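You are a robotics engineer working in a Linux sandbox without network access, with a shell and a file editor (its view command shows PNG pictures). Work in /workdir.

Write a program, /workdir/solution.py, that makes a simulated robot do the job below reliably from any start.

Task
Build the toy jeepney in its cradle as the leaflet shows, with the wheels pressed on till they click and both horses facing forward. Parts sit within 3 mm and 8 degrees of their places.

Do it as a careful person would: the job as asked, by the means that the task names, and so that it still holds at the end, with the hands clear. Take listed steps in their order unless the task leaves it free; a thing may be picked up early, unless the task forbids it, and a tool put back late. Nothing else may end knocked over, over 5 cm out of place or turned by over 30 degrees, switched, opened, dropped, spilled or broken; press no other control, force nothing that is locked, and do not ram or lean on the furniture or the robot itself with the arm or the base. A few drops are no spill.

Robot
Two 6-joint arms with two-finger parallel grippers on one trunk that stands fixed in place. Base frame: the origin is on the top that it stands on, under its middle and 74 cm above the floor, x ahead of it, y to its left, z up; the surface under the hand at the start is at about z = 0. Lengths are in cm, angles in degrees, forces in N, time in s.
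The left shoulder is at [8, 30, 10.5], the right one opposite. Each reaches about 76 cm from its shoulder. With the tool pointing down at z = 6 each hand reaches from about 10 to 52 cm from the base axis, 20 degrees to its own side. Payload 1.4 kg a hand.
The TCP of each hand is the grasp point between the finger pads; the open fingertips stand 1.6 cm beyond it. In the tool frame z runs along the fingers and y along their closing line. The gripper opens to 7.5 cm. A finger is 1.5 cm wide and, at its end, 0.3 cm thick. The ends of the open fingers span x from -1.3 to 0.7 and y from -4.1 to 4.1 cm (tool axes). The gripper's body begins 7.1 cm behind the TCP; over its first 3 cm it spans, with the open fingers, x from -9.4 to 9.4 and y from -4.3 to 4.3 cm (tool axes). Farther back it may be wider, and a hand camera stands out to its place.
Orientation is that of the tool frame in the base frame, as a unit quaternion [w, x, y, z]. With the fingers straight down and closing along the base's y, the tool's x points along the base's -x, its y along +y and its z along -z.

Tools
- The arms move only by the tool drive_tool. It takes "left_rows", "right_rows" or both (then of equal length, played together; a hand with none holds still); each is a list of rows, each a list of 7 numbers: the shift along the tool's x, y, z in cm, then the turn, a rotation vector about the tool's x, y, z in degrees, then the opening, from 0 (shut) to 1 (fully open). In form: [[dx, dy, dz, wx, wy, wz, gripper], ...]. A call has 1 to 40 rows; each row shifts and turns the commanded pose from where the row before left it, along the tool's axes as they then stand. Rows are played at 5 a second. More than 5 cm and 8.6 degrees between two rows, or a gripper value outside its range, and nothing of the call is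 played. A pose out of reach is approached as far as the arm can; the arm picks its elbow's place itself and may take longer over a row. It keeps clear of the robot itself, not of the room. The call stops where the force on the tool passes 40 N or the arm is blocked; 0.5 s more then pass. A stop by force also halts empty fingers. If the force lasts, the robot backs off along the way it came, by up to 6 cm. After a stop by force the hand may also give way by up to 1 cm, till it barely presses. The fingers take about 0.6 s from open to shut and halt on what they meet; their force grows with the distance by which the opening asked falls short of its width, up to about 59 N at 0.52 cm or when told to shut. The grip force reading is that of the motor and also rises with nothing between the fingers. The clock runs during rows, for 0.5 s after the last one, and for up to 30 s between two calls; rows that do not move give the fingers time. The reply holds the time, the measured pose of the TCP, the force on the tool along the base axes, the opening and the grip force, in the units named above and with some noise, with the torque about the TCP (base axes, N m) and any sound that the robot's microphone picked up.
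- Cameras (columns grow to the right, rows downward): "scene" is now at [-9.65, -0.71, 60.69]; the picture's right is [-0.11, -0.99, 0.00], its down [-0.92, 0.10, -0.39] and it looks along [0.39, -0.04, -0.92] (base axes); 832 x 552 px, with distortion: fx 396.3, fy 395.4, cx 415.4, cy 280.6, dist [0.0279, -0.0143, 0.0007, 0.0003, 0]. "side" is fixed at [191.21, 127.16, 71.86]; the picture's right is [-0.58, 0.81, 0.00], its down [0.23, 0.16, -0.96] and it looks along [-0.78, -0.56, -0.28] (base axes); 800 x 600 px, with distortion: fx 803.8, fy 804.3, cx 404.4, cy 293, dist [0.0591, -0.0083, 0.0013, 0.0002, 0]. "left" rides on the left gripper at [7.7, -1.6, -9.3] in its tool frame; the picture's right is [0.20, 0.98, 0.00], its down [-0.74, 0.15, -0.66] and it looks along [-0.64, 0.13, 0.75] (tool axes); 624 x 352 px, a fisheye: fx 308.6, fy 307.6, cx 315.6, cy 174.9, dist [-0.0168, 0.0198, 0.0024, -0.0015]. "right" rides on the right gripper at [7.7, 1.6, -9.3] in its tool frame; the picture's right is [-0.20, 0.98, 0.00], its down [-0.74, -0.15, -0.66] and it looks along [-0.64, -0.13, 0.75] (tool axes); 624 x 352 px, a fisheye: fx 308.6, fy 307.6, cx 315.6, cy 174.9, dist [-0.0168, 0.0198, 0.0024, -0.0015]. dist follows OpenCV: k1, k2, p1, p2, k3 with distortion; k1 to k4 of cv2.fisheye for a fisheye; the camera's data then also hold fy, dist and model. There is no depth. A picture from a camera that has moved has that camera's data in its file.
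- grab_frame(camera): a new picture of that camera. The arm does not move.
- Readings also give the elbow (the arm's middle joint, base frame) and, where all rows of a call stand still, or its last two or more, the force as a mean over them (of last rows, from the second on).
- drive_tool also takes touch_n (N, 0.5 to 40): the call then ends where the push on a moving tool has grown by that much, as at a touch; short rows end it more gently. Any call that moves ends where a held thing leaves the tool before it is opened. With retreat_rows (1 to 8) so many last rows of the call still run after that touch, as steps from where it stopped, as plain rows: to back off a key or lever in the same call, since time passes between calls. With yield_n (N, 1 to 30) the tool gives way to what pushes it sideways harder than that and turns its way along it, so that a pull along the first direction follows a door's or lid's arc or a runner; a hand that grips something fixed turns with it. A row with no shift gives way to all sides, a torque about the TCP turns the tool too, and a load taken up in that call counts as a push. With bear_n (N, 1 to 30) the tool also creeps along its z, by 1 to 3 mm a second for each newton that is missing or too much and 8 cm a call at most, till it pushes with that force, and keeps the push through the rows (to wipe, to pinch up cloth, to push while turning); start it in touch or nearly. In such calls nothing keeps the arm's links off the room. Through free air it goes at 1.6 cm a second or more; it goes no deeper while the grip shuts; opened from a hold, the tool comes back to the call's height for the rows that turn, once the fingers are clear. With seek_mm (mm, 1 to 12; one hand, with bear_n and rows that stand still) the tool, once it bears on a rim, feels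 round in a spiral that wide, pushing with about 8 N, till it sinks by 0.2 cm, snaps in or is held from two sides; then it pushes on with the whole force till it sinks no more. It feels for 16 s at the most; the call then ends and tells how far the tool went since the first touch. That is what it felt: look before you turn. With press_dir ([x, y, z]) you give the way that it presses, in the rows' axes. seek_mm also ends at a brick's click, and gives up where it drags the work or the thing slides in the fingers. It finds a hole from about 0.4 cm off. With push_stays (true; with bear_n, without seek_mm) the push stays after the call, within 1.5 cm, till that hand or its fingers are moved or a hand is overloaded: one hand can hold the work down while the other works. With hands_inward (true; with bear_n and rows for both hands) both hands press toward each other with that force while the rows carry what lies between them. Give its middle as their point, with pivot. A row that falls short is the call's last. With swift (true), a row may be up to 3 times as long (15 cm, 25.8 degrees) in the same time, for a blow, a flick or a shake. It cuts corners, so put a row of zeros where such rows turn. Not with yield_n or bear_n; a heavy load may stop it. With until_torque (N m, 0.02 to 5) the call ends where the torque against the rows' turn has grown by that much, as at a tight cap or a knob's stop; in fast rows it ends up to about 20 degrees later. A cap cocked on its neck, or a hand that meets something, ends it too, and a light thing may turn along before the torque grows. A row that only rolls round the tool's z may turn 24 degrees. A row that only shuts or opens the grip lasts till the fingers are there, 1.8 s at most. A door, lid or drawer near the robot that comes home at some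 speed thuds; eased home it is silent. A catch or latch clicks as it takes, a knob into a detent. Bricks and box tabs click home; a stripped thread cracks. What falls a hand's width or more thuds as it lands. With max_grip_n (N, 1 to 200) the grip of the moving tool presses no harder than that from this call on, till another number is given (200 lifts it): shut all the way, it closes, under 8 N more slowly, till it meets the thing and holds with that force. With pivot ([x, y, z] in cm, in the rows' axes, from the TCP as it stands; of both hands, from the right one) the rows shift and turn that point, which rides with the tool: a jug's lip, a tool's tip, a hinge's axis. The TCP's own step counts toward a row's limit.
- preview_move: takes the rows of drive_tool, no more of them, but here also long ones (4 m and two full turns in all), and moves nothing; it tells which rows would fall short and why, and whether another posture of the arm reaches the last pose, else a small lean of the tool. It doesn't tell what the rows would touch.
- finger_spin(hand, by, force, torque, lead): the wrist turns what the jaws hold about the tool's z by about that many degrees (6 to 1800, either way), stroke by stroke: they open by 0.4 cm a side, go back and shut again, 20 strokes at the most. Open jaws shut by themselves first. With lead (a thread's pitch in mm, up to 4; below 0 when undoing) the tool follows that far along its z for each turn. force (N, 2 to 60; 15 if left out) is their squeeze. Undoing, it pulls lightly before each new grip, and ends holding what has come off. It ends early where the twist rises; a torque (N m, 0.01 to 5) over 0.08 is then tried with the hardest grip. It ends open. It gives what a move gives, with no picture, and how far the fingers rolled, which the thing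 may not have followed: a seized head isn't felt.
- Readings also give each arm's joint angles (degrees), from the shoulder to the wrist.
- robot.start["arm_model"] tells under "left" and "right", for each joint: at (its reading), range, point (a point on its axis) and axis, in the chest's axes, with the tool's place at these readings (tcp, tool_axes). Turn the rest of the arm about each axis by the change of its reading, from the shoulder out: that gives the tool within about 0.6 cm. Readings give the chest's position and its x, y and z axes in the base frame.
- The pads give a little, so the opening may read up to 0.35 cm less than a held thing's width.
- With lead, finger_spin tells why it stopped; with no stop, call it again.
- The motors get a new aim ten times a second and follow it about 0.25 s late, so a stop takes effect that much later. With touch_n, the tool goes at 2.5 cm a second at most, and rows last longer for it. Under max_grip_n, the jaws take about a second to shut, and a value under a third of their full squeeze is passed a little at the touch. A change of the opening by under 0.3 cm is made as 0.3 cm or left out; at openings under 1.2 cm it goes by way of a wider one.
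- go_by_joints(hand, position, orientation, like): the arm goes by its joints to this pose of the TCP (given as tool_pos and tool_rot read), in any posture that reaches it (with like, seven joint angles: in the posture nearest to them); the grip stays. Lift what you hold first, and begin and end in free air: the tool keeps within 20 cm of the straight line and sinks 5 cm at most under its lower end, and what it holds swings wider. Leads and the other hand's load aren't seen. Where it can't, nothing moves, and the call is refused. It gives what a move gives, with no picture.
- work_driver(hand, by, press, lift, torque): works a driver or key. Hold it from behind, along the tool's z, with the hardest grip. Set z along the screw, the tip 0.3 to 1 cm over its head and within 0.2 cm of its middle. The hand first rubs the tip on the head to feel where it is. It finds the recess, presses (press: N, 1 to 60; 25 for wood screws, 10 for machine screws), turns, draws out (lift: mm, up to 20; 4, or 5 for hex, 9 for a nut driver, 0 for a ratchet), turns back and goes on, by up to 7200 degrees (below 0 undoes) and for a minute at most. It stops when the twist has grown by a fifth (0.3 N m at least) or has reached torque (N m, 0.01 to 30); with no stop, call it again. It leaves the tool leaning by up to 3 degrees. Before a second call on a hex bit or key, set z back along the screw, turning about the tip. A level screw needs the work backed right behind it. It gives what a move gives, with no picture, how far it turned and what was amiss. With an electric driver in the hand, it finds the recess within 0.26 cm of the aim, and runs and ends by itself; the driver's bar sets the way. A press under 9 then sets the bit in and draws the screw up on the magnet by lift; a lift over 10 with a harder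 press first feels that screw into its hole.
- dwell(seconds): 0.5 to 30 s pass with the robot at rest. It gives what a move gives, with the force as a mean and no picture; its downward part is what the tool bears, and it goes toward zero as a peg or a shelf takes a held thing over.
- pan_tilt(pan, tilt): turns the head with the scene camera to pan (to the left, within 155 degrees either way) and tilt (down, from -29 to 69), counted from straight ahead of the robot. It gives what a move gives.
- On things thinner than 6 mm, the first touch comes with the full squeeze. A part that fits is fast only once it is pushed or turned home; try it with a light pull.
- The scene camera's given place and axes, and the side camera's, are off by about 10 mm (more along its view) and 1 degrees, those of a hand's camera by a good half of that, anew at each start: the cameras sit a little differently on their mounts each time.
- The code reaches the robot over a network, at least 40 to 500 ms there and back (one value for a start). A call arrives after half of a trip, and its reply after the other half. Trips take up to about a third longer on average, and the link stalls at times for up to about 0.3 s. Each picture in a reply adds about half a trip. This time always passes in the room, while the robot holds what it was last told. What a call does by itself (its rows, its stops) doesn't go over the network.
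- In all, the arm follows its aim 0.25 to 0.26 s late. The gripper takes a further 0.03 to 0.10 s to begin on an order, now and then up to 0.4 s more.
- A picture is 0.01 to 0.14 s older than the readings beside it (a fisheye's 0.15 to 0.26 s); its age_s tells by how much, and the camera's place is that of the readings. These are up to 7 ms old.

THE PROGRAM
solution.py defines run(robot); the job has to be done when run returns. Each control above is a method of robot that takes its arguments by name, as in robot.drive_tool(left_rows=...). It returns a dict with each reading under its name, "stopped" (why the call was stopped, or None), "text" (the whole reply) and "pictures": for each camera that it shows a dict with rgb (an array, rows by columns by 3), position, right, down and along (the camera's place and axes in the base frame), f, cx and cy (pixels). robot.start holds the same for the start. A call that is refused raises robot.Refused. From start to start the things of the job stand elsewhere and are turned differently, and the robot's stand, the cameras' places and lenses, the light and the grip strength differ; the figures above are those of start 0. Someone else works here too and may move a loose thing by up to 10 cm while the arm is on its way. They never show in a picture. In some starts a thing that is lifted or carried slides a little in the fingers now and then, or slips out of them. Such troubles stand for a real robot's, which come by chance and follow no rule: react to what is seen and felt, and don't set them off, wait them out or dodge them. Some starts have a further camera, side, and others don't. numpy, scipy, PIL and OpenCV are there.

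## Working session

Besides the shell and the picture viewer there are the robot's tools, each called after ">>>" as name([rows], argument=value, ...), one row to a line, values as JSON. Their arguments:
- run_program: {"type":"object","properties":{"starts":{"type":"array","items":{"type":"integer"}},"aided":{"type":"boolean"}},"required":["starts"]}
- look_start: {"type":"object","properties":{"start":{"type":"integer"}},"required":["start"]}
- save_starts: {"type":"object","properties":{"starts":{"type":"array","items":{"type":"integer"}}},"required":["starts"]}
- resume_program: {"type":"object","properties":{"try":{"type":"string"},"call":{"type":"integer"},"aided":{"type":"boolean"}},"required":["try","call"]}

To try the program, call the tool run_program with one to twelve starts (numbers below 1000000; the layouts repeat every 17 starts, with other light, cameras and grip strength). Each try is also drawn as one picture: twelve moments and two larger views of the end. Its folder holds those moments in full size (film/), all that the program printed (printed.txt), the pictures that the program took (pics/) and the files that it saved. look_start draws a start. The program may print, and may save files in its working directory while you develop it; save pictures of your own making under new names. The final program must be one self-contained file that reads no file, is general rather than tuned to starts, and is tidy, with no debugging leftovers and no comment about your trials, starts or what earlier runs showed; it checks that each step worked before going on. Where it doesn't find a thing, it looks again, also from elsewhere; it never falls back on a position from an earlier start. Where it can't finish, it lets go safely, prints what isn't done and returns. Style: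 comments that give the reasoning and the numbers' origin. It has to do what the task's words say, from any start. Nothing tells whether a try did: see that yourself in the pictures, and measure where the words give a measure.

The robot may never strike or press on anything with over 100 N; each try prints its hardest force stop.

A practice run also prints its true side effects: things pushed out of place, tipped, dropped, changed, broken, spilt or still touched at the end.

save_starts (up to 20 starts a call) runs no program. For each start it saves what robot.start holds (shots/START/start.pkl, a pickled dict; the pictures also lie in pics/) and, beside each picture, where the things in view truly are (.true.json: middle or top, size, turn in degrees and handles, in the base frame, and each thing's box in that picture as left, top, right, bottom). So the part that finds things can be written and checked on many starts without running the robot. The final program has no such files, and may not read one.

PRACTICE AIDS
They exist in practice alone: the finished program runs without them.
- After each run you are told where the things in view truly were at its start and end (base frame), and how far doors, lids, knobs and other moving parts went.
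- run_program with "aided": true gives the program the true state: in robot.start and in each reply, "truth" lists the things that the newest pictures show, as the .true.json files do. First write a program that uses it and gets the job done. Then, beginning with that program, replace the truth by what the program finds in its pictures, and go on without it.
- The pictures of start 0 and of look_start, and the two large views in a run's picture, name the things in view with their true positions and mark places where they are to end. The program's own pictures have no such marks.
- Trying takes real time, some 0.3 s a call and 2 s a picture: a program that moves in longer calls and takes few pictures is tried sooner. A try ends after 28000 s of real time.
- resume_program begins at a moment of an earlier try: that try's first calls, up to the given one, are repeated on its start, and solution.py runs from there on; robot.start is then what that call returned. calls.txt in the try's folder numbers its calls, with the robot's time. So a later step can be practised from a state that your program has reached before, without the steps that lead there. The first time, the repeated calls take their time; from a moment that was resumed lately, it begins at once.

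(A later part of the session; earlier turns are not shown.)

```bash
cd /workdir && export OMP_NUM_THREADS=1 OPENBLAS_NUM_THREADS=1 && wc -l src/*.py && cat sol_main.py && (timeout 500 python fake.py 8 > /tmp/f8.txt 2>&1 & timeout 500 python fake.py 5 > /tmp/f5.txt 2>&1; wait; tail -n 25 /tmp/f8.txt; tail -n 25 /tmp/f5.txt)
```

```text
   179 src/a_geom.py
   141 src/b_kit.py
   327 src/c_vision.py
    75 src/d_arm.py
   185 src/e_belief.py
   266 src/f_world.py
   155 src/g_plan.py
   178 src/h_arm.py
   129 src/i_grips.py
   261 src/j_planner.py
   287 src/k_scout.py
   136 src/m_seat.py
   449 src/n_builder.py
  2768 total
import sys,os; sys.path.insert(0,'/workdir')
os.environ['OMP_NUM_THREADS']=os.environ['OPENBLAS_NUM_THREADS']='1'
import devrun,load
from devrun import *
cv2.setNumThreads(1)
def run(robot):
    devrun.STOP_IF_LOST=True; main(robot,None,115)
The jeepney is built.
8 OK 162s robot 480s rss 324MB 
The jeepney is built.
5 OK 196s robot 609s rss 349MB 205:HIT panel -0.3 | 301:HIT bonnet -0.3 | 319:HIT bonnet -0.6
```

```bash
cd /workdir && cat devrun.py && cat build.py
```

```text
"""Development harness: logging, overlays, checkpoints."""
import load,pickle,time,os,traceback
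from load import *
class Rec:
    def __init__(s,robot): s.r=robot; s.start=robot.start; s.Refused=robot.Refused; s.n=0; s.t0=time.time(); s.limit=1e18; s.truth={}; s.clock=0; s.f=open('rec.pkl','wb'); s.note(robot.start); pickle.dump(('start',None,robot.start),s.f)
    def note(s,r):
        s.clock=r.get('clock',s.clock)
        if 'truth' in r: s.truth=r['truth']
    def __getattr__(s,k):
        if k.startswith('__'): raise AttributeError(k)
        def call(**a):
            if time.time()>s.limit or os.path.exists('/workdir/STOP'): raise TimeUp
            r=getattr(s.r,k)(**a); s.n+=1; s.note(r); pickle.dump((k,a,r),s.f); s.f.flush(); return r
        return call
LOG=None; R=None
def log(*a): print(*a,file=LOG,flush=True)
def f(v,n=2): return ' '.join(f'{x:.{n}f}' for x in np.ravel(v))
def fT(T): d=untwist(T); return f(d[:3])+' | '+f(d[3:]/DEG,1)
TRK=[]; AT={}; STOP_IF_LOST=False
def vs_truth(B,things):
    """believed minus true middle, in the chassis frame"""
    ch=[t for t in R.truth if 'chassis' in t['name']]
    if ch: R.ch=ch[0]
    if not things or 'ch' not in R.__dict__: return ''
    C=flat(*R.ch['centre'][:2],R.ch['yaw']*DEG); th=things[0]; c=[t for t in R.truth if NAMES.get(t['name'])==th.kind]
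    if not c or not th.known: return ''
    p=apply(inv(B.chassis.pose)@th.pose,th.shape.centre)-(B.chassis.shape.centre[0],0,0); t=min(c,key=lambda t:np.linalg.norm(apply(inv(C),t['centre'])-p))
    return '|| true '+f(apply(inv(C),t['centre']),1)+f" yaw {t['yaw']-R.ch['yaw']:.0f} err "+f(p-apply(inv(C),t['centre']))+('' if R.ch['centre'][2]==3.8 else f" CHASSIS z {R.ch['centre'][2]}")
def hook(what,*a):
    t=f'{R.n:4d} {R.clock:6.1f} {(time.time()-R.t0)/60:5.1f}m'
    if what=='play':
        arm,rows,o=a; r=arm.reply; n=arm.name; extra=[l for l in r['text'].split('\n') if not l.startswith(('left','right','clock','chest','head','truth'))]
        log(t,n[0],f'rows {len(rows)}',{k:v for k,v in o.items() if k!='press_dir'} or '','lag',fT(inv(arm.reading)@arm.command),'F',f(r[n+'_ft_force'],0),'w',arm.width,r['stopped'] or '',' '.join(extra)[:300])
    elif what=='track':
        W,shot,th,m,found=a
        if m.length: TRK.append(f"{getattr(th,'kind','hand')}{'' if found else '!'} {m.score:.2f}/{m.surprise:.1f}/{m.length:.0f}")
    elif what=='look':
        B,shot,things,found=a; log(t,'  look',', '.join(TRK),vs_truth(B,things)); TRK.clear()
        pickle.dump((shot.view.image.clip(0,255).astype(np.uint8),shot.hand.lens,[(sh.solids,T) for sh,T in B.world.scene(shot.hand)]),open(f'o{R.n:04d}.pkl','wb'))
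    elif what=='fit':
        W,shot,th,m,place=a; log(t,'  fit',th.kind,f(m.lying[:2,3],0),f'{yaw_of(m.lying)/DEG:.0f} {m.score:.2f}/{m.evidence:.1f}')
    elif what=='horse':
        W,shots,place,(sc,T)=a; log(t,'  horse',len(shots),f(place,1),f'{sc:.2f}','' if T is None else f(apply(T,SHAPES['horse'].centre),1)+' up '+f(T[2,:3])+f' y {np.arctan2(T[1,1],T[0,1])/DEG:.0f}')
        if len(shots)>1:
            out=[]
            for s in shots: s.hand.stand_at(s.q,s.width); out.append((s.view.image.clip(0,255).astype(np.uint8),s.hand.lens,[(sh.solids,X) for sh,X in W.scene(s.hand)]))
            pickle.dump((out,place),open(f'h{R.n:04d}.pkl','wb'))
    elif what=='move':
        B,m=a; TRK.clear(); log(t,'MOVE',m.part.kind,m.hand.name,f'cost {m.cost:.1f}','grip',fT(m.grip),'skew',f(rotvec(m.skew[:3,:3])/DEG,0),'to',getattr(m.seat and m.seat.holder,'kind','table'))
    elif what=='gripped':
        B,arm,m=a; log(t,'  gripped',arm.width,'of',m.width,'off',fT(inv(m.part.pose@m.grip@m.skew)@arm.hand.pose))
    elif what in('seated','hover','peck'):
        B,arm,seat=a; log(t,'  '+what,fT(inv(seat_pose(seat))@arm.load.pose),*(['aim',f(B.aside@seat_pose(seat)[:3,:3])] if what=='peck' else []),'in hand',fT(arm.load.local))
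    elif what=='step':
        B,k=a; save(B,k)
        if k in AT: AT[k](B)
    elif what=='left':
        B,part,seat=a; log(t,'  LEFT',part.kind,fT(inv(seat_pose(seat))@part.pose))
    elif what=='SETBACK' and 'was not found' in a[0] and STOP_IF_LOST: log(t,'   SETBACK',a[0]); raise TimeUp
    else: log(t,'  ',what,*[x if isinstance(x,(str,int)) else f(x) for x in a if isinstance(x,(str,int,float,np.ndarray))])
def begin(robot):
    global LOG,R
    LOG=open('log.txt','w'); R=Rec(robot); TR['hook']=hook; return R
def save(B,name):
    for a in B.arms.values(): a.robot=None; a.reply={k:v for k,v in a.reply.items() if k not in('pictures','truth')}
    pickle.dump((B,R.n),open(f'ck_{name}.pkl','wb')); log('CHECKPOINT',name,'call',R.n)
    for a in B.arms.values(): a.robot=R
def restore(path):
    B,R.n=pickle.load(open(path,'rb'))
    for a in B.arms.values(): a.robot=R
    return B
class TimeUp(BaseException): pass
def main(robot,order=None,minutes=1e9):
    R=begin(robot); R.limit=time.time()+60*minutes
    try:
        if order is None: load.run(R)
        else: B=Builder(R); B.survey(); steps=B.steps()
        for k in order or ():
            if callable(k): k(B); continue
            part,seat=steps[k]; save(B,k)
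            try: B.mount(part)
            except Exception as e:
                log(traceback.format_exc()); print(k,part.kind,repr(e))
                if not isinstance(e,(Setback,Defeat)) or any(a.load for a in B.arms.values()): break
    except TimeUp: print('time up')
    except Exception: log(traceback.format_exc()); print(traceback.format_exc())
    log('END real',time.time()-R.t0,'cpu',time.process_time())
_route=Space.route
def _dbg(S,a,b,*x):
    r=_route(S,a,b,*x)
    if r is None:
        log('NOWAY',S.hand.name,a/DEG,b/DEG,'clear',S.clearance(np.array([a,b])),'room',S.hand.links.room(np.array([a,b]))/DEG,'\n exits',S.clearance(np.array(S.exits(a))),S.clearance(np.array(S.exits(b))),S.hand.pose_at(a)[:3,3],S.hand.pose_at(b)[:3,3])
        c,rad=arm_balls(S.hand,np.array([a,b]),S.width,S.load)
        for sh,T in S.bodies:
            g=[gaps(x,rad,[(sh,T)]) for x in c]
            if min(map(min,g))<1: log('   near',[k for k,v in SHAPES.items() if v is sh],[f'{x.min():.2f} ball {x.argmin()}/{len(x)}' for x in g])
    return r
Space.route=_dbg
"""src/*.py -> one self-contained file without the trace lines"""
import glob,re,sys,ast
text=''.join(open(f).read() for f in sorted(glob.glob('/workdir/src/*.py')))
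text=re.sub(r'^ *trace\(.*\)\n','',text,flags=re.M); ast.parse(text); assert 'trace("' not in text
open(sys.argv[1] if len(sys.argv)>1 else '/workdir/solution.py','w').write(text); print(text.count('\n'),'lines; longest',max(map(len,text.split('\n'))))
```

```bash
cd /workdir && cp -r src src_019 && cat src/n_builder.py
```

```text
# ----------------------------------------------------------------------------------------------
# The work.
# ----------------------------------------------------------------------------------------------
JUST_GRIPPED = spread((0.06, 0.03, 0.05), (0.7, 1.5, 0.7))
CARRIED = spread((0.05, 0.005, 0.04), (0.1, 1, 0.1))
TOUCHED = spread((0.06, 0.06, 0), (0, 0, 0.4))      # the play of the chassis in its cradle
PECKS = 15          # a part mostly goes in at the first or second
JEEPNEY_BODY = Shape([box(-5.7, 12.3, -4.3, 4.3, 4, 12.1, ANY), box(-4.2, 8.6, -2.6, 2.6, 12, 14, ANY)])
WALLS = ("windscreen", "panel")     # what the roof lies on
BOARD_SLIDE = 3.5   # cm; well within the 5 cm that count as out of place
EASY_REACH = 62     # cm from an arm's foot; a grip reaches 68 cm at most, and then only at a slant


def foot_of(part):
    """Half the length and width of a part's underside."""
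    return np.abs(part.shape.solids[0][0][:, :2]).max(0)


def as_left(part):
    """The doubt about a part that has been let go of: it may lean, or rest on a rim with one end."""
    return spread((0.15, 0.15, 0.22), (*np.minimum(0.25 / foot_of(part)[::-1] / DEG, 3.5), 1.5))


class Builder(Scout):
    def __init__(self, robot):
        super().__init__(robot)
        self.seats, self.built = dict(self.steps()), set()
        self.failed, self.dragged, self.drawn, self.nudged = [], collections.defaultdict(list), False, False

    # ---- Taking a part ----

    def sight(self, arm, part):
        """Makes sure that the part, and the board that it may be in, are where they were."""
        before, found = part.pose, self.look(arm, part)
        for thing in part.chain:
            if found[thing] is False and thing is not self.chassis:
                thing.lost = True
                raise Setback(f"the {thing.kind} is not where it was")
        if np.linalg.norm(untwist(inv(before) @ part.pose) / spread(2.5, 25)) > 1:
            raise Setback(f"the {part.kind} has been moved")

    def approach(self, arm, part, aim, opening):
        """Goes to the pose aim(), which follows the part. A part that may have been moved or is
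        known only roughly is first looked at from higher up."""
        doubt = np.trace(self.world.belief.doubt(self.world.belief.between(arm.hand, part)[1])[:3, :3])
        if part.holder is None or doubt > 0.4 ** 2:
            for higher in (shift(5 * UP) @ aim(), shift(2 * UP) @ aim() @ shift(0, 0, -5)):
                q, room = arm.hand.posture(higher)
                if room > 3 * DEG and Space(self.world, arm.hand, max(opening, 4)).clearance(q)[0] > 1:
                    arm.travel(q, max(opening, 4))
                    self.sight(arm, part)
                    break
        q, room = arm.hand.posture(aim())
        if room < -1 * DEG:
            raise Setback("out of reach")
        arm.travel(q, opening)
        self.sight(arm, part)

    def grip(self, move):
        arm, part, opening = self.arms[move.hand], move.part, move.opening

        def aim(back=0):
            return part.pose @ move.grip @ move.skew @ shift(0, 0, -back)

        def check_the_way():        # a look may have shifted the aim
            space = Space(self.world, arm.hand, opening, [part], other_parked=True)
            if np.isinf(pose_costs(space, aim()[None], move.width, opening, LIFT, 2)[0]):
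                raise Setback(f"the {part.kind} can't be taken as planned")
        self.approach(arm, part, lambda: arm.stood_off(aim()), opening)
        check_the_way()
        arm.settle(arm.stood_off(aim()), 0.6)
        arm.glide(aim(STAND_OFF / 2))
        self.sight(arm, part)
        check_the_way()
        arm.settle(aim(STAND_OFF / 2), 0.3)
        if arm.glide(aim(), 0.7) or arm.miss(aim()) > 0.8:
            arm.glide(arm.stood_off(aim()))
            raise Setback(f"something is in the way of the {part.kind}")
        arm.open_to(0)
        trace("gripped", self, arm, move)
        # The pads give a little. A horse that is taken lengthwise may be met at its tail or its rump.
        if abs(arm.width - move.width + 0.1) > (0.6 if part.kind == "horse" and move.width > 1 else 0.4):
            arm.let_go(opening)
            part.loosen(NUDGED[0])
            part.lost = not self.look(arm, part)[part]
            raise Setback(f"the fingers did not close on the {part.kind}")
        arm.held_width = arm.width
        askew = spread((0.15, 0, 0.15), (0, 4, 0)) * np.linalg.norm(rotvec(move.skew[:3, :3])) / (15 * DEG)
        part.gripped_by(arm.hand, move.grip, JUST_GRIPPED + askew)
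        if np.linalg.norm(arm.force) > 9:
            arm.relax()

    def pick(self, move):
        arm, part, holder = self.arms[move.hand], move.part, move.part.holder
        self.grip(move)
        if part.kind == "windscreen" and holder is self.boards[1] and not self.drawn:
            self.drawn = self.draw_board(arm, holder)
        arm.glide(shift(LIFT) @ arm.hand.pose, 0.5)
        self.look(arm, part)

    def draw_board(self, arm, board):
        """The horse at the far end of the left board may be within reach only of a skewed grip. If so,
        the board is slid nearer by the windscreen, which is gripped but still in its slot."""
        world, start, middle, horse = self.world, board.local, board.pose[:3, 3], self.stock[1][3]
        space, way = Space(world, arm.hand, arm.width, [arm.load, board]), unit((arm.hand.links.foot - middle) * (1, 1, 0))

        def slide(share, veer, yaw):
            return shift(middle + share * BOARD_SLIDE * rot(veer * DEG * UP) @ way) @ flat(0, 0, share * yaw * DEG) @ shift(-middle)

        def is_free(*how):
            path = np.array([slide(share, *how) for share in (0.4, 0.7, 1)])
            q, room = arm.hand.postures(np.array([*path, shift(LIFT) @ path[-1]]) @ arm.hand.pose)
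            skin = np.vstack([apply(T @ start, board.shape.skin) for T in path])
            return room.min() > 2 * DEG and space.clearance(q).min() > 0.3 and gaps(skin, np.zeros(len(skin)), space.bodies).min() > 0.8

        def cost_of_horse(T):
            board.local = T @ start
            cost, board.local = Planner(world, horse, [arm.load]).take.min(), start
            return min(cost, 20)
        as_it_is = cost_of_horse(np.eye(4)) if horse.known and horse.holder is board else 0
        options = [(cost_of_horse(slide(1, *how)), how) for how in itertools.product((0, -25, -50, 25), (0, -10, 10))
                   if as_it_is > 2.3 and is_free(*how)]
        trace("board", as_it_is, np.array([(cost, *how) for cost, how in sorted(options)[:3]]))
        if not options or min(options)[0] > as_it_is - 0.5:
            return False
        before = arm.hand.pose
        arm.glide(slide(1, *min(options)[1]) @ before, 0.4)
        moved_by = arm.hand.pose @ inv(before)
        board.local = flat(*apply(moved_by, middle)[:2], yaw_of(moved_by)) @ shift(-middle * (1, 1, 0)) @ start
        board.loosen(spread((0.35, 0.35, 0), (0, 0, 2.5)))      # the slot has play
        return True

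    def drag(self, part):
        """Draws a far part nearer, pressing on its edge with about 5 N, or first clears the way for
        that. False if there is no call for it, or no means."""
        place, skin = part.pose[:3, 3], apply(part.pose, part.shape.skin)
        hand = min(self.arms, key=lambda hand: np.linalg.norm(hand.links.foot - place))
        if part.holder is not None or np.linalg.norm(hand.links.foot - place) < EASY_REACH or len(self.dragged[part]) > 5:
            return False
        gain, touch, pull = plan_drag(self.world, hand, part, self.dragged[part])
        way = unit(hand.links.foot - place)
        blockers = [thing for cm in range(2, 8) for thing in self.waiting(part)
                    if gaps(skin + cm * way, np.zeros(len(skin)), [(thing.shape, thing.pose)]).min() < 0.8]
        if gain < 3.5 and blockers and (self.clear_away(blockers[0], [place, place + 6 * way]) or self.drag(blockers[0])):
            return True
        if not gain:
            return False
        arm = self.use(hand)
        self.dragged[part].append(touch[:3, 3])
        trace("drag", gain, (part.pose @ touch)[:3, 3], pull, untwist(touch))
        self.approach(arm, part, lambda: shift(2.5 * UP + 1.5 * unit(pull)) @ part.pose @ touch, 0)
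        arm.glide(shift(0.8 * UP) @ part.pose @ touch)
        self.sight(arm, part)
        arm.settle(shift(0.6 * UP) @ part.pose @ touch, 0.2)
        down = arm.line_to(part.pose @ touch, 0.4)
        along = arm.line_to(shift(pull) @ part.pose @ touch, 0.6, down[-1])
        up = arm.line_to(shift(pull + 3 * UP) @ part.pose @ touch, 1.0, along[-1])
        arm.play(down + [arm.leading(T, -5 * UP) for T in down[-1:] * 3 + along] + up)
        part.local, part.lost = shift(pull) @ part.local, True
        return True

    # ---- Setting it down ----

    def turned_to_suit(self, arm, seat):
        """The seat, with the held part turned the way that suits the hand best; None if none does."""
        part = arm.load
        turns = same_looking_turns(part)
        cost = pose_costs(Space(self.world, arm.hand, OPEN, [part], other_parked=True), seat_pose(seat) @ turns @ inv(part.local),
                          arm.width, arm.width + SPARE_TO_LEAVE, way_out_of(seat), 1)
        return seat._replace(local=seat.local @ turns[cost.argmin()]) if np.isfinite(cost.min()) else None

    def place(self, arm, seat):
        """Brings the held part into the seat, looking and feeling; it is still held at the end."""
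        part, seating = arm.load, Seating(arm, seat)
        watch = [part] + [seat.holder] * (seat.holder is not None)
        q, room = arm.hand.postures(np.array([shift(up * UP) @ seating.aim(gap)
                                              for gap, up in ((seating.above + 0.7, 0.8), (1.5, 3), (1.5, 0))]))
        arm.travel(q[np.argmax(np.minimum(Space(self.world, arm.hand, arm.width).clearance(q), 0.4) - (room < 0))])
        part.loosen(CARRIED)
        if self.look(arm, *watch).get(seat.holder) is False and seat.holder is not self.chassis:
            seat.holder.lost = True
            raise Setback(f"the {seat.holder.kind} is not where it was")
        arm.glide(seating.aim(seating.above), 0.6)
        if seat.holder is None:
            lead = arm.lead
            # It goes on till it meets the table, whose height is known less well than a seat's.
            if not any(seating.lower(-0.8) < 0.5 or arm.force @ UP > 9 for _ in range(2)):
                raise Setback(f"the {part.kind} does not come down to the table")
            if arm.force @ UP > 9:      # or else the opened fingers would spring down
                arm.play([arm.command_for(arm.hand.pose, lead)])
            return
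        for _ in range(PECKS // 3):
            self.look(arm, *watch)
            seating.hover()
            if any(seating.peck() for _ in range(3)):
                return
            arm.play(seating.lifted())
            part.loosen(CARRIED)
            seat.holder.loosen(TOUCHED)
        raise Misfit(f"the {part.kind} does not go into its place")

    def release(self, arm, seat):
        """Lets go, draws back, and tells whether the part sits in its seat."""
        part, clicked = arm.load, abs(way_out_of(seat) @ UP) < 0.5
        if seat.holder is None:
            part.hand_to(None, spread((0.1, 0.1, 0.15), 2))
        else:
            part.put(seat.holder, seat.local, IN_SLOT if clicked else as_left(part))
            seat.holder.loosen(TOUCHED)
        arm.let_go(arm.width + SPARE_TO_LEAVE + 0.1)
        if clicked:
            self.look(arm)
            return True
        return self.sits(part, seat, arm.shoot())

    def sits(self, part, seat, shot):
        """Whether the part stands in its seat. If this picture leaves a doubt, more are taken, of its
        broad side. The roof's place along the body shows only from there."""
        eyes, seen = [], False
        for k in range(3):
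            seen |= bool(self.study(shot, part)[part])
            trace("left", self, part, seat)
            if seen and (seat.holder is None or ((k or part is not self.roof) and self.gauge(part, seat, 1.5 * (k < 2)))):
                return True
            if k < 2:
                eyes.append(shot.hand.camera.pose[:3, 3])
                shot = self.view(apply(part.pose, part.shape.centre), [part], eyes, part.pose[:3, foot_of(part).argmin()])
        part.lost = not seen
        return False

    def gauge(self, part, seat, sigmas):
        """Whether the part is upright with all its foot down, by so many sigmas; a corner on a rim
        would be 0.74 cm up. Slots keep most parts within the tolerance. Nothing does so for the roof,
        and it carries the sign, so it has to be laid nearer."""
        T, rows = self.world.belief.between(seat.holder, part)
        home = max(seat.local @ same_looking_turns(part), key=lambda X: np.sum(X[:3, :3] * T[:3, :3]))
        step, aside = untwist(inv(home) @ T), (apply(inv(home) @ T, part.shape.centre) - part.shape.centre)[:2]
        corners = [(*foot_of(part) * signs, 0) for signs in itertools.product(SIDES, SIDES)]
        gauges = np.vstack([np.c_[np.tile(UP, (4, 1)), np.cross(corners, UP)] / 0.37, np.eye(6)[3:] / (7 * DEG)])
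        doubt = np.sqrt(self.world.belief.doubt(gauges @ rows).diagonal())
        off_place = np.linalg.norm(aside) / 0.21 if part is self.roof and part not in self.built else np.abs(aside).max() / 0.27
        trace("corners", gauges @ step, "|", doubt, "|", aside)
        if max(off_place, *np.abs(gauges @ step) + sigmas * doubt) > 1:
            return False
        part.put(seat.holder, home @ flat(step[0], step[1], step[5]), IN_SLOT)
        return True

    # ---- The steps ----

    def carry_out(self, move):
        """Makes a move; gives the seat in which the part then sits."""
        trace("move", self, move)
        arm, part, seat = self.use(move.hand), move.part, move.seat
        self.failed.append(move)        # until it has worked
        roof_again = part is self.roof and part.holder is seat.holder is self.chassis
        # The panels lean freely, so the roof can slip aside with them. They would fall over if it
        # were lifted off; so the first try is to draw it back as it lies.
        self.nudged = roof_again and not self.nudged and \
            np.abs(untwist(inv(seat.local) @ part.local)[2:] / spread(0.2, (3, 1.2, 5))[2:]).max() < 1
        if self.nudged:
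            self.grip(move)
            self.look(arm, part, seat.holder)
            seating = Seating(arm, seat)
            seating.centre(seating.aim(seating.short + 0.05))
        else:
            if arm.load is not part:
                self.pick(move)
            if roof_again:
                self.failed.pop()
                raise Misfit("the roof does not lie right on the walls")
            seat = self.turned_to_suit(arm, seat)
            if seat is None:
                raise Setback(f"the {part.kind} sits in the fingers otherwise than planned")
            self.place(arm, seat)
        if not self.release(arm, seat):
            raise Setback(f"the {part.kind} does not sit right")
        self.failed.pop()
        return move.seat

    def waiting(self, besides):
        """The parts that are not yet built in."""
        return [thing for thing in self.world.things if thing.known and thing.kind in FACES and thing is not besides
                and thing.holder in (None, *self.boards.values())]

    def clear_away(self, part, places):
        """Makes a move that takes the part away from these places, or else gives False."""
        move = Planner(self.world, part, keep_off=places, failed=self.failed).to_stop()
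        if np.isfinite(move.cost):
            self.carry_out(move)
        return np.isfinite(move.cost)

    def fetch_early(self, part):
        """The jeepney's body will be in the way of a hand that reaches low over it. A part that
        would then be hard to take is moved now to where it won't be."""
        for _ in range(3):
            with contextlib.suppress(Setback):
                self.take_stock(part.chain)
                now = Planner(self.world, part, failed=self.failed)
                with self.world.fence([(JEEPNEY_BODY, self.chassis.pose)]):
                    later = Planner(self.world, part)
                    trace("early", part.kind, now.take.min(), later.take.min())
                    if later.take.min() < max(2.3, now.take.min() + 1):
                        return
                    later.take, later.skew, later.opening = now.take, now.skew, now.opening
                    move = later.to_stop()
                if np.isfinite(move.cost):
                    self.carry_out(move)
                return

    def in_the_way(self, part, seat, places):
        """The waiting part without which there would be a move for this one, the nearest first.
        Where that move would end is added to the `places` that are to be kept free."""
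        def distance(thing):
            return cKDTree(apply(thing.pose, thing.shape.skin)).query(places)[0].min()
        near = sorted((thing for thing in self.waiting(part) if thing.holder is None or distance(thing) < 16), key=distance)

        def plan(without):
            return Planner(self.world, part, without).next_move(seat)
        if near and np.isfinite(plan(near).cost):
            for without in [[thing] for thing in near] + [near]:
                move = plan(without)
                if np.isfinite(move.cost):
                    places.append(seat_pose(move.seat)[:3, 3])
                    return min(without, key=distance)
        return None

    def take_stock(self, needed):
        for thing in self.world.things:
            if not thing.known and all(link.known for link in thing.chain[:-1]):
                if thing in needed or thing not in self.missing:
                    self.search(thing)
                if thing in needed and not thing.known:
                    raise Impasse(f"the {thing.kind} was not found")

    def advance(self, part, seat):
        """Does the next thing that brings the part nearer to its seat. True once it sits there."""
        held, places = self.left.load or self.right.load, [seat_pose(seat)[:3, 3], part.pose[:3, 3]]
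        covers = [thing for thing in (self.sign, self.roof) if part.kind in WALLS and self.chassis in thing.chain[:-1]]
        if held in (None, part) and seat.holder.known and not covers:
            planner = Planner(self.world, part, failed=self.failed)
            if planner.take.min() > 6 and self.drag(part):
                return False
            move = planner.next_move(seat)
            if np.isfinite(move.cost):
                return self.carry_out(move).local is seat.local
        other = held or next(iter(covers), None) or self.in_the_way(part, seat, places)
        self.built.discard(other)
        if not (other and (self.clear_away(other, places) or self.drag(other) or self.clear_away(other, [other.pose[:3, 3]]))):
            part.lost = held is None
            raise Impasse(f"there is no way to bring the {part.kind} to its place")
        return False

    def mount(self, part):
        """Gives up after many tries, or when no plan is found thrice, with a fresh look in between.
        The parts next to the seat are checked after a misfit, and whenever the roof is to cover them."""
        seat, reason, impasses, in_doubt = self.seats[part], "it took too many moves", 0, part is self.roof
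        for _ in range(20):
            try:
                if not (self.left.load or self.right.load):
                    self.take_stock(part.chain + seat.holder.chain)
                if in_doubt and part.holder is not self.chassis:
                    self.make_good(self.neighbours(part))
                    in_doubt = False
                elif self.advance(part, seat):
                    self.built.add(part)
                    return
            except Setback as setback:
                reason = str(setback)
                trace("SETBACK", reason)
                impasses += isinstance(setback, Impasse)
                if impasses == 3:
                    break
                in_doubt |= isinstance(setback, Misfit) or (part is self.roof and part.holder is self.chassis)
        raise Defeat(reason)

    def neighbours(self, part):
        """The parts built in next to this one's seat. Wheels can't shift once they have clicked."""
        skin = apply(seat_pose(self.seats[part]), part.shape.skin)
        return [other for other, seat in self.seats.items() if other in self.built and other.kind != "wheel"
                and gaps(skin, np.zeros(len(skin)), [(other.shape, seat_pose(seat))]).min() < 0.7]

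    def still_sits(self, part):
        seat = self.seats[part]
        if part in self.built and part.known:
            part.loosen(as_left(part))
            for _ in range(3):
                with contextlib.suppress(Setback):
                    return self.sits(part, seat, self.view(apply(part.pose, part.shape.centre), [part]))
        return False

    def make_good(self, parts):
        """Looks at these parts again, and sets right what later steps have disturbed, until all pass.
        The roof hides too much of the walls to judge them; but if it lies right, they stand right."""
        for _ in range(8):
            shown = [part for part in parts if part.kind not in WALLS or self.roof.holder is not self.chassis]
            for part in self.built.intersection(shown):     # lest they mislead as landmarks
                part.loosen(as_left(part))
            wrong = next((part for part in shown if not self.still_sits(part)), None)
            if wrong is None:
                return
            trace("WRONG", wrong.kind)
            self.built.discard(wrong)
            self.mount(wrong)
        raise Defeat("the parts keep getting disturbed")

    def clear_hands(self):
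        """Sets down what is still held, and parks the arms."""
        for arm, _ in itertools.product(self.arms.values(), range(3)):
            with contextlib.suppress(Setback):
                if arm.load:
                    self.clear_away(arm.load, [])
                if np.abs(arm.q - arm.hand.parking).max() > 0.1:
                    arm.travel(arm.hand.parking)

    def steps(self):
        """The leaflet's steps: each part with its seat."""
        def on(holder, x, y, z):
            return Seat(holder, shift(x, y, z), LIFT)
        chassis, stock = self.chassis, self.stock
        steps = [(stock[side][k], Seat(chassis, flat(x, side * 5.05, (1 - side) * np.pi / 2, AXLE_Z), np.array([0, side * 1.5, 0])))
                 for side in (1, -1) for k, x in enumerate(AXLES_X)]
        steps += [(bench, on(chassis, 5.7, side * 1.95, DECK)) for bench, side in zip(self.benches, SIDES)]
        steps += [(stock[1][4], on(chassis, -4.39, 0, DECK)), (self.bonnet, on(chassis, -8.76, 0, DECK))]
        steps += [(stock[side][2], on(chassis, 4.19, side * 3.55, DECK)) for side in SIDES]
        steps += [(self.roof, on(chassis, 3.3, 0, 10.41)), (self.sign, on(self.roof, -7.08, 0, 1.16))]
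        return steps + [(stock[side][3], on(self.bonnet, -1.79, side * 1.6, 3.31)) for side in SIDES]


def run(robot):
    builder = Builder(robot)
    parts = list(builder.seats)
    builder.survey()
    try:
        for part in parts:
            trace("step", builder, parts.index(part))
            if part is parts[8]:        # the first panel
                for small in parts[-3:]:
                    builder.fetch_early(small)
            builder.mount(part)
        # All but wheels and benches stand loosely where the hand has gone on working.
        trace("step", builder, 14)
        builder.make_good(parts[6:])
        print("The jeepney is built.")
    except Defeat as defeat:
        left = ", ".join(part.kind for part in parts if part not in builder.built)
        print(f"Stopped, as {defeat}. Not in place: {left or 'none, but the last check was not finished'}.")
    builder.clear_hands()
```

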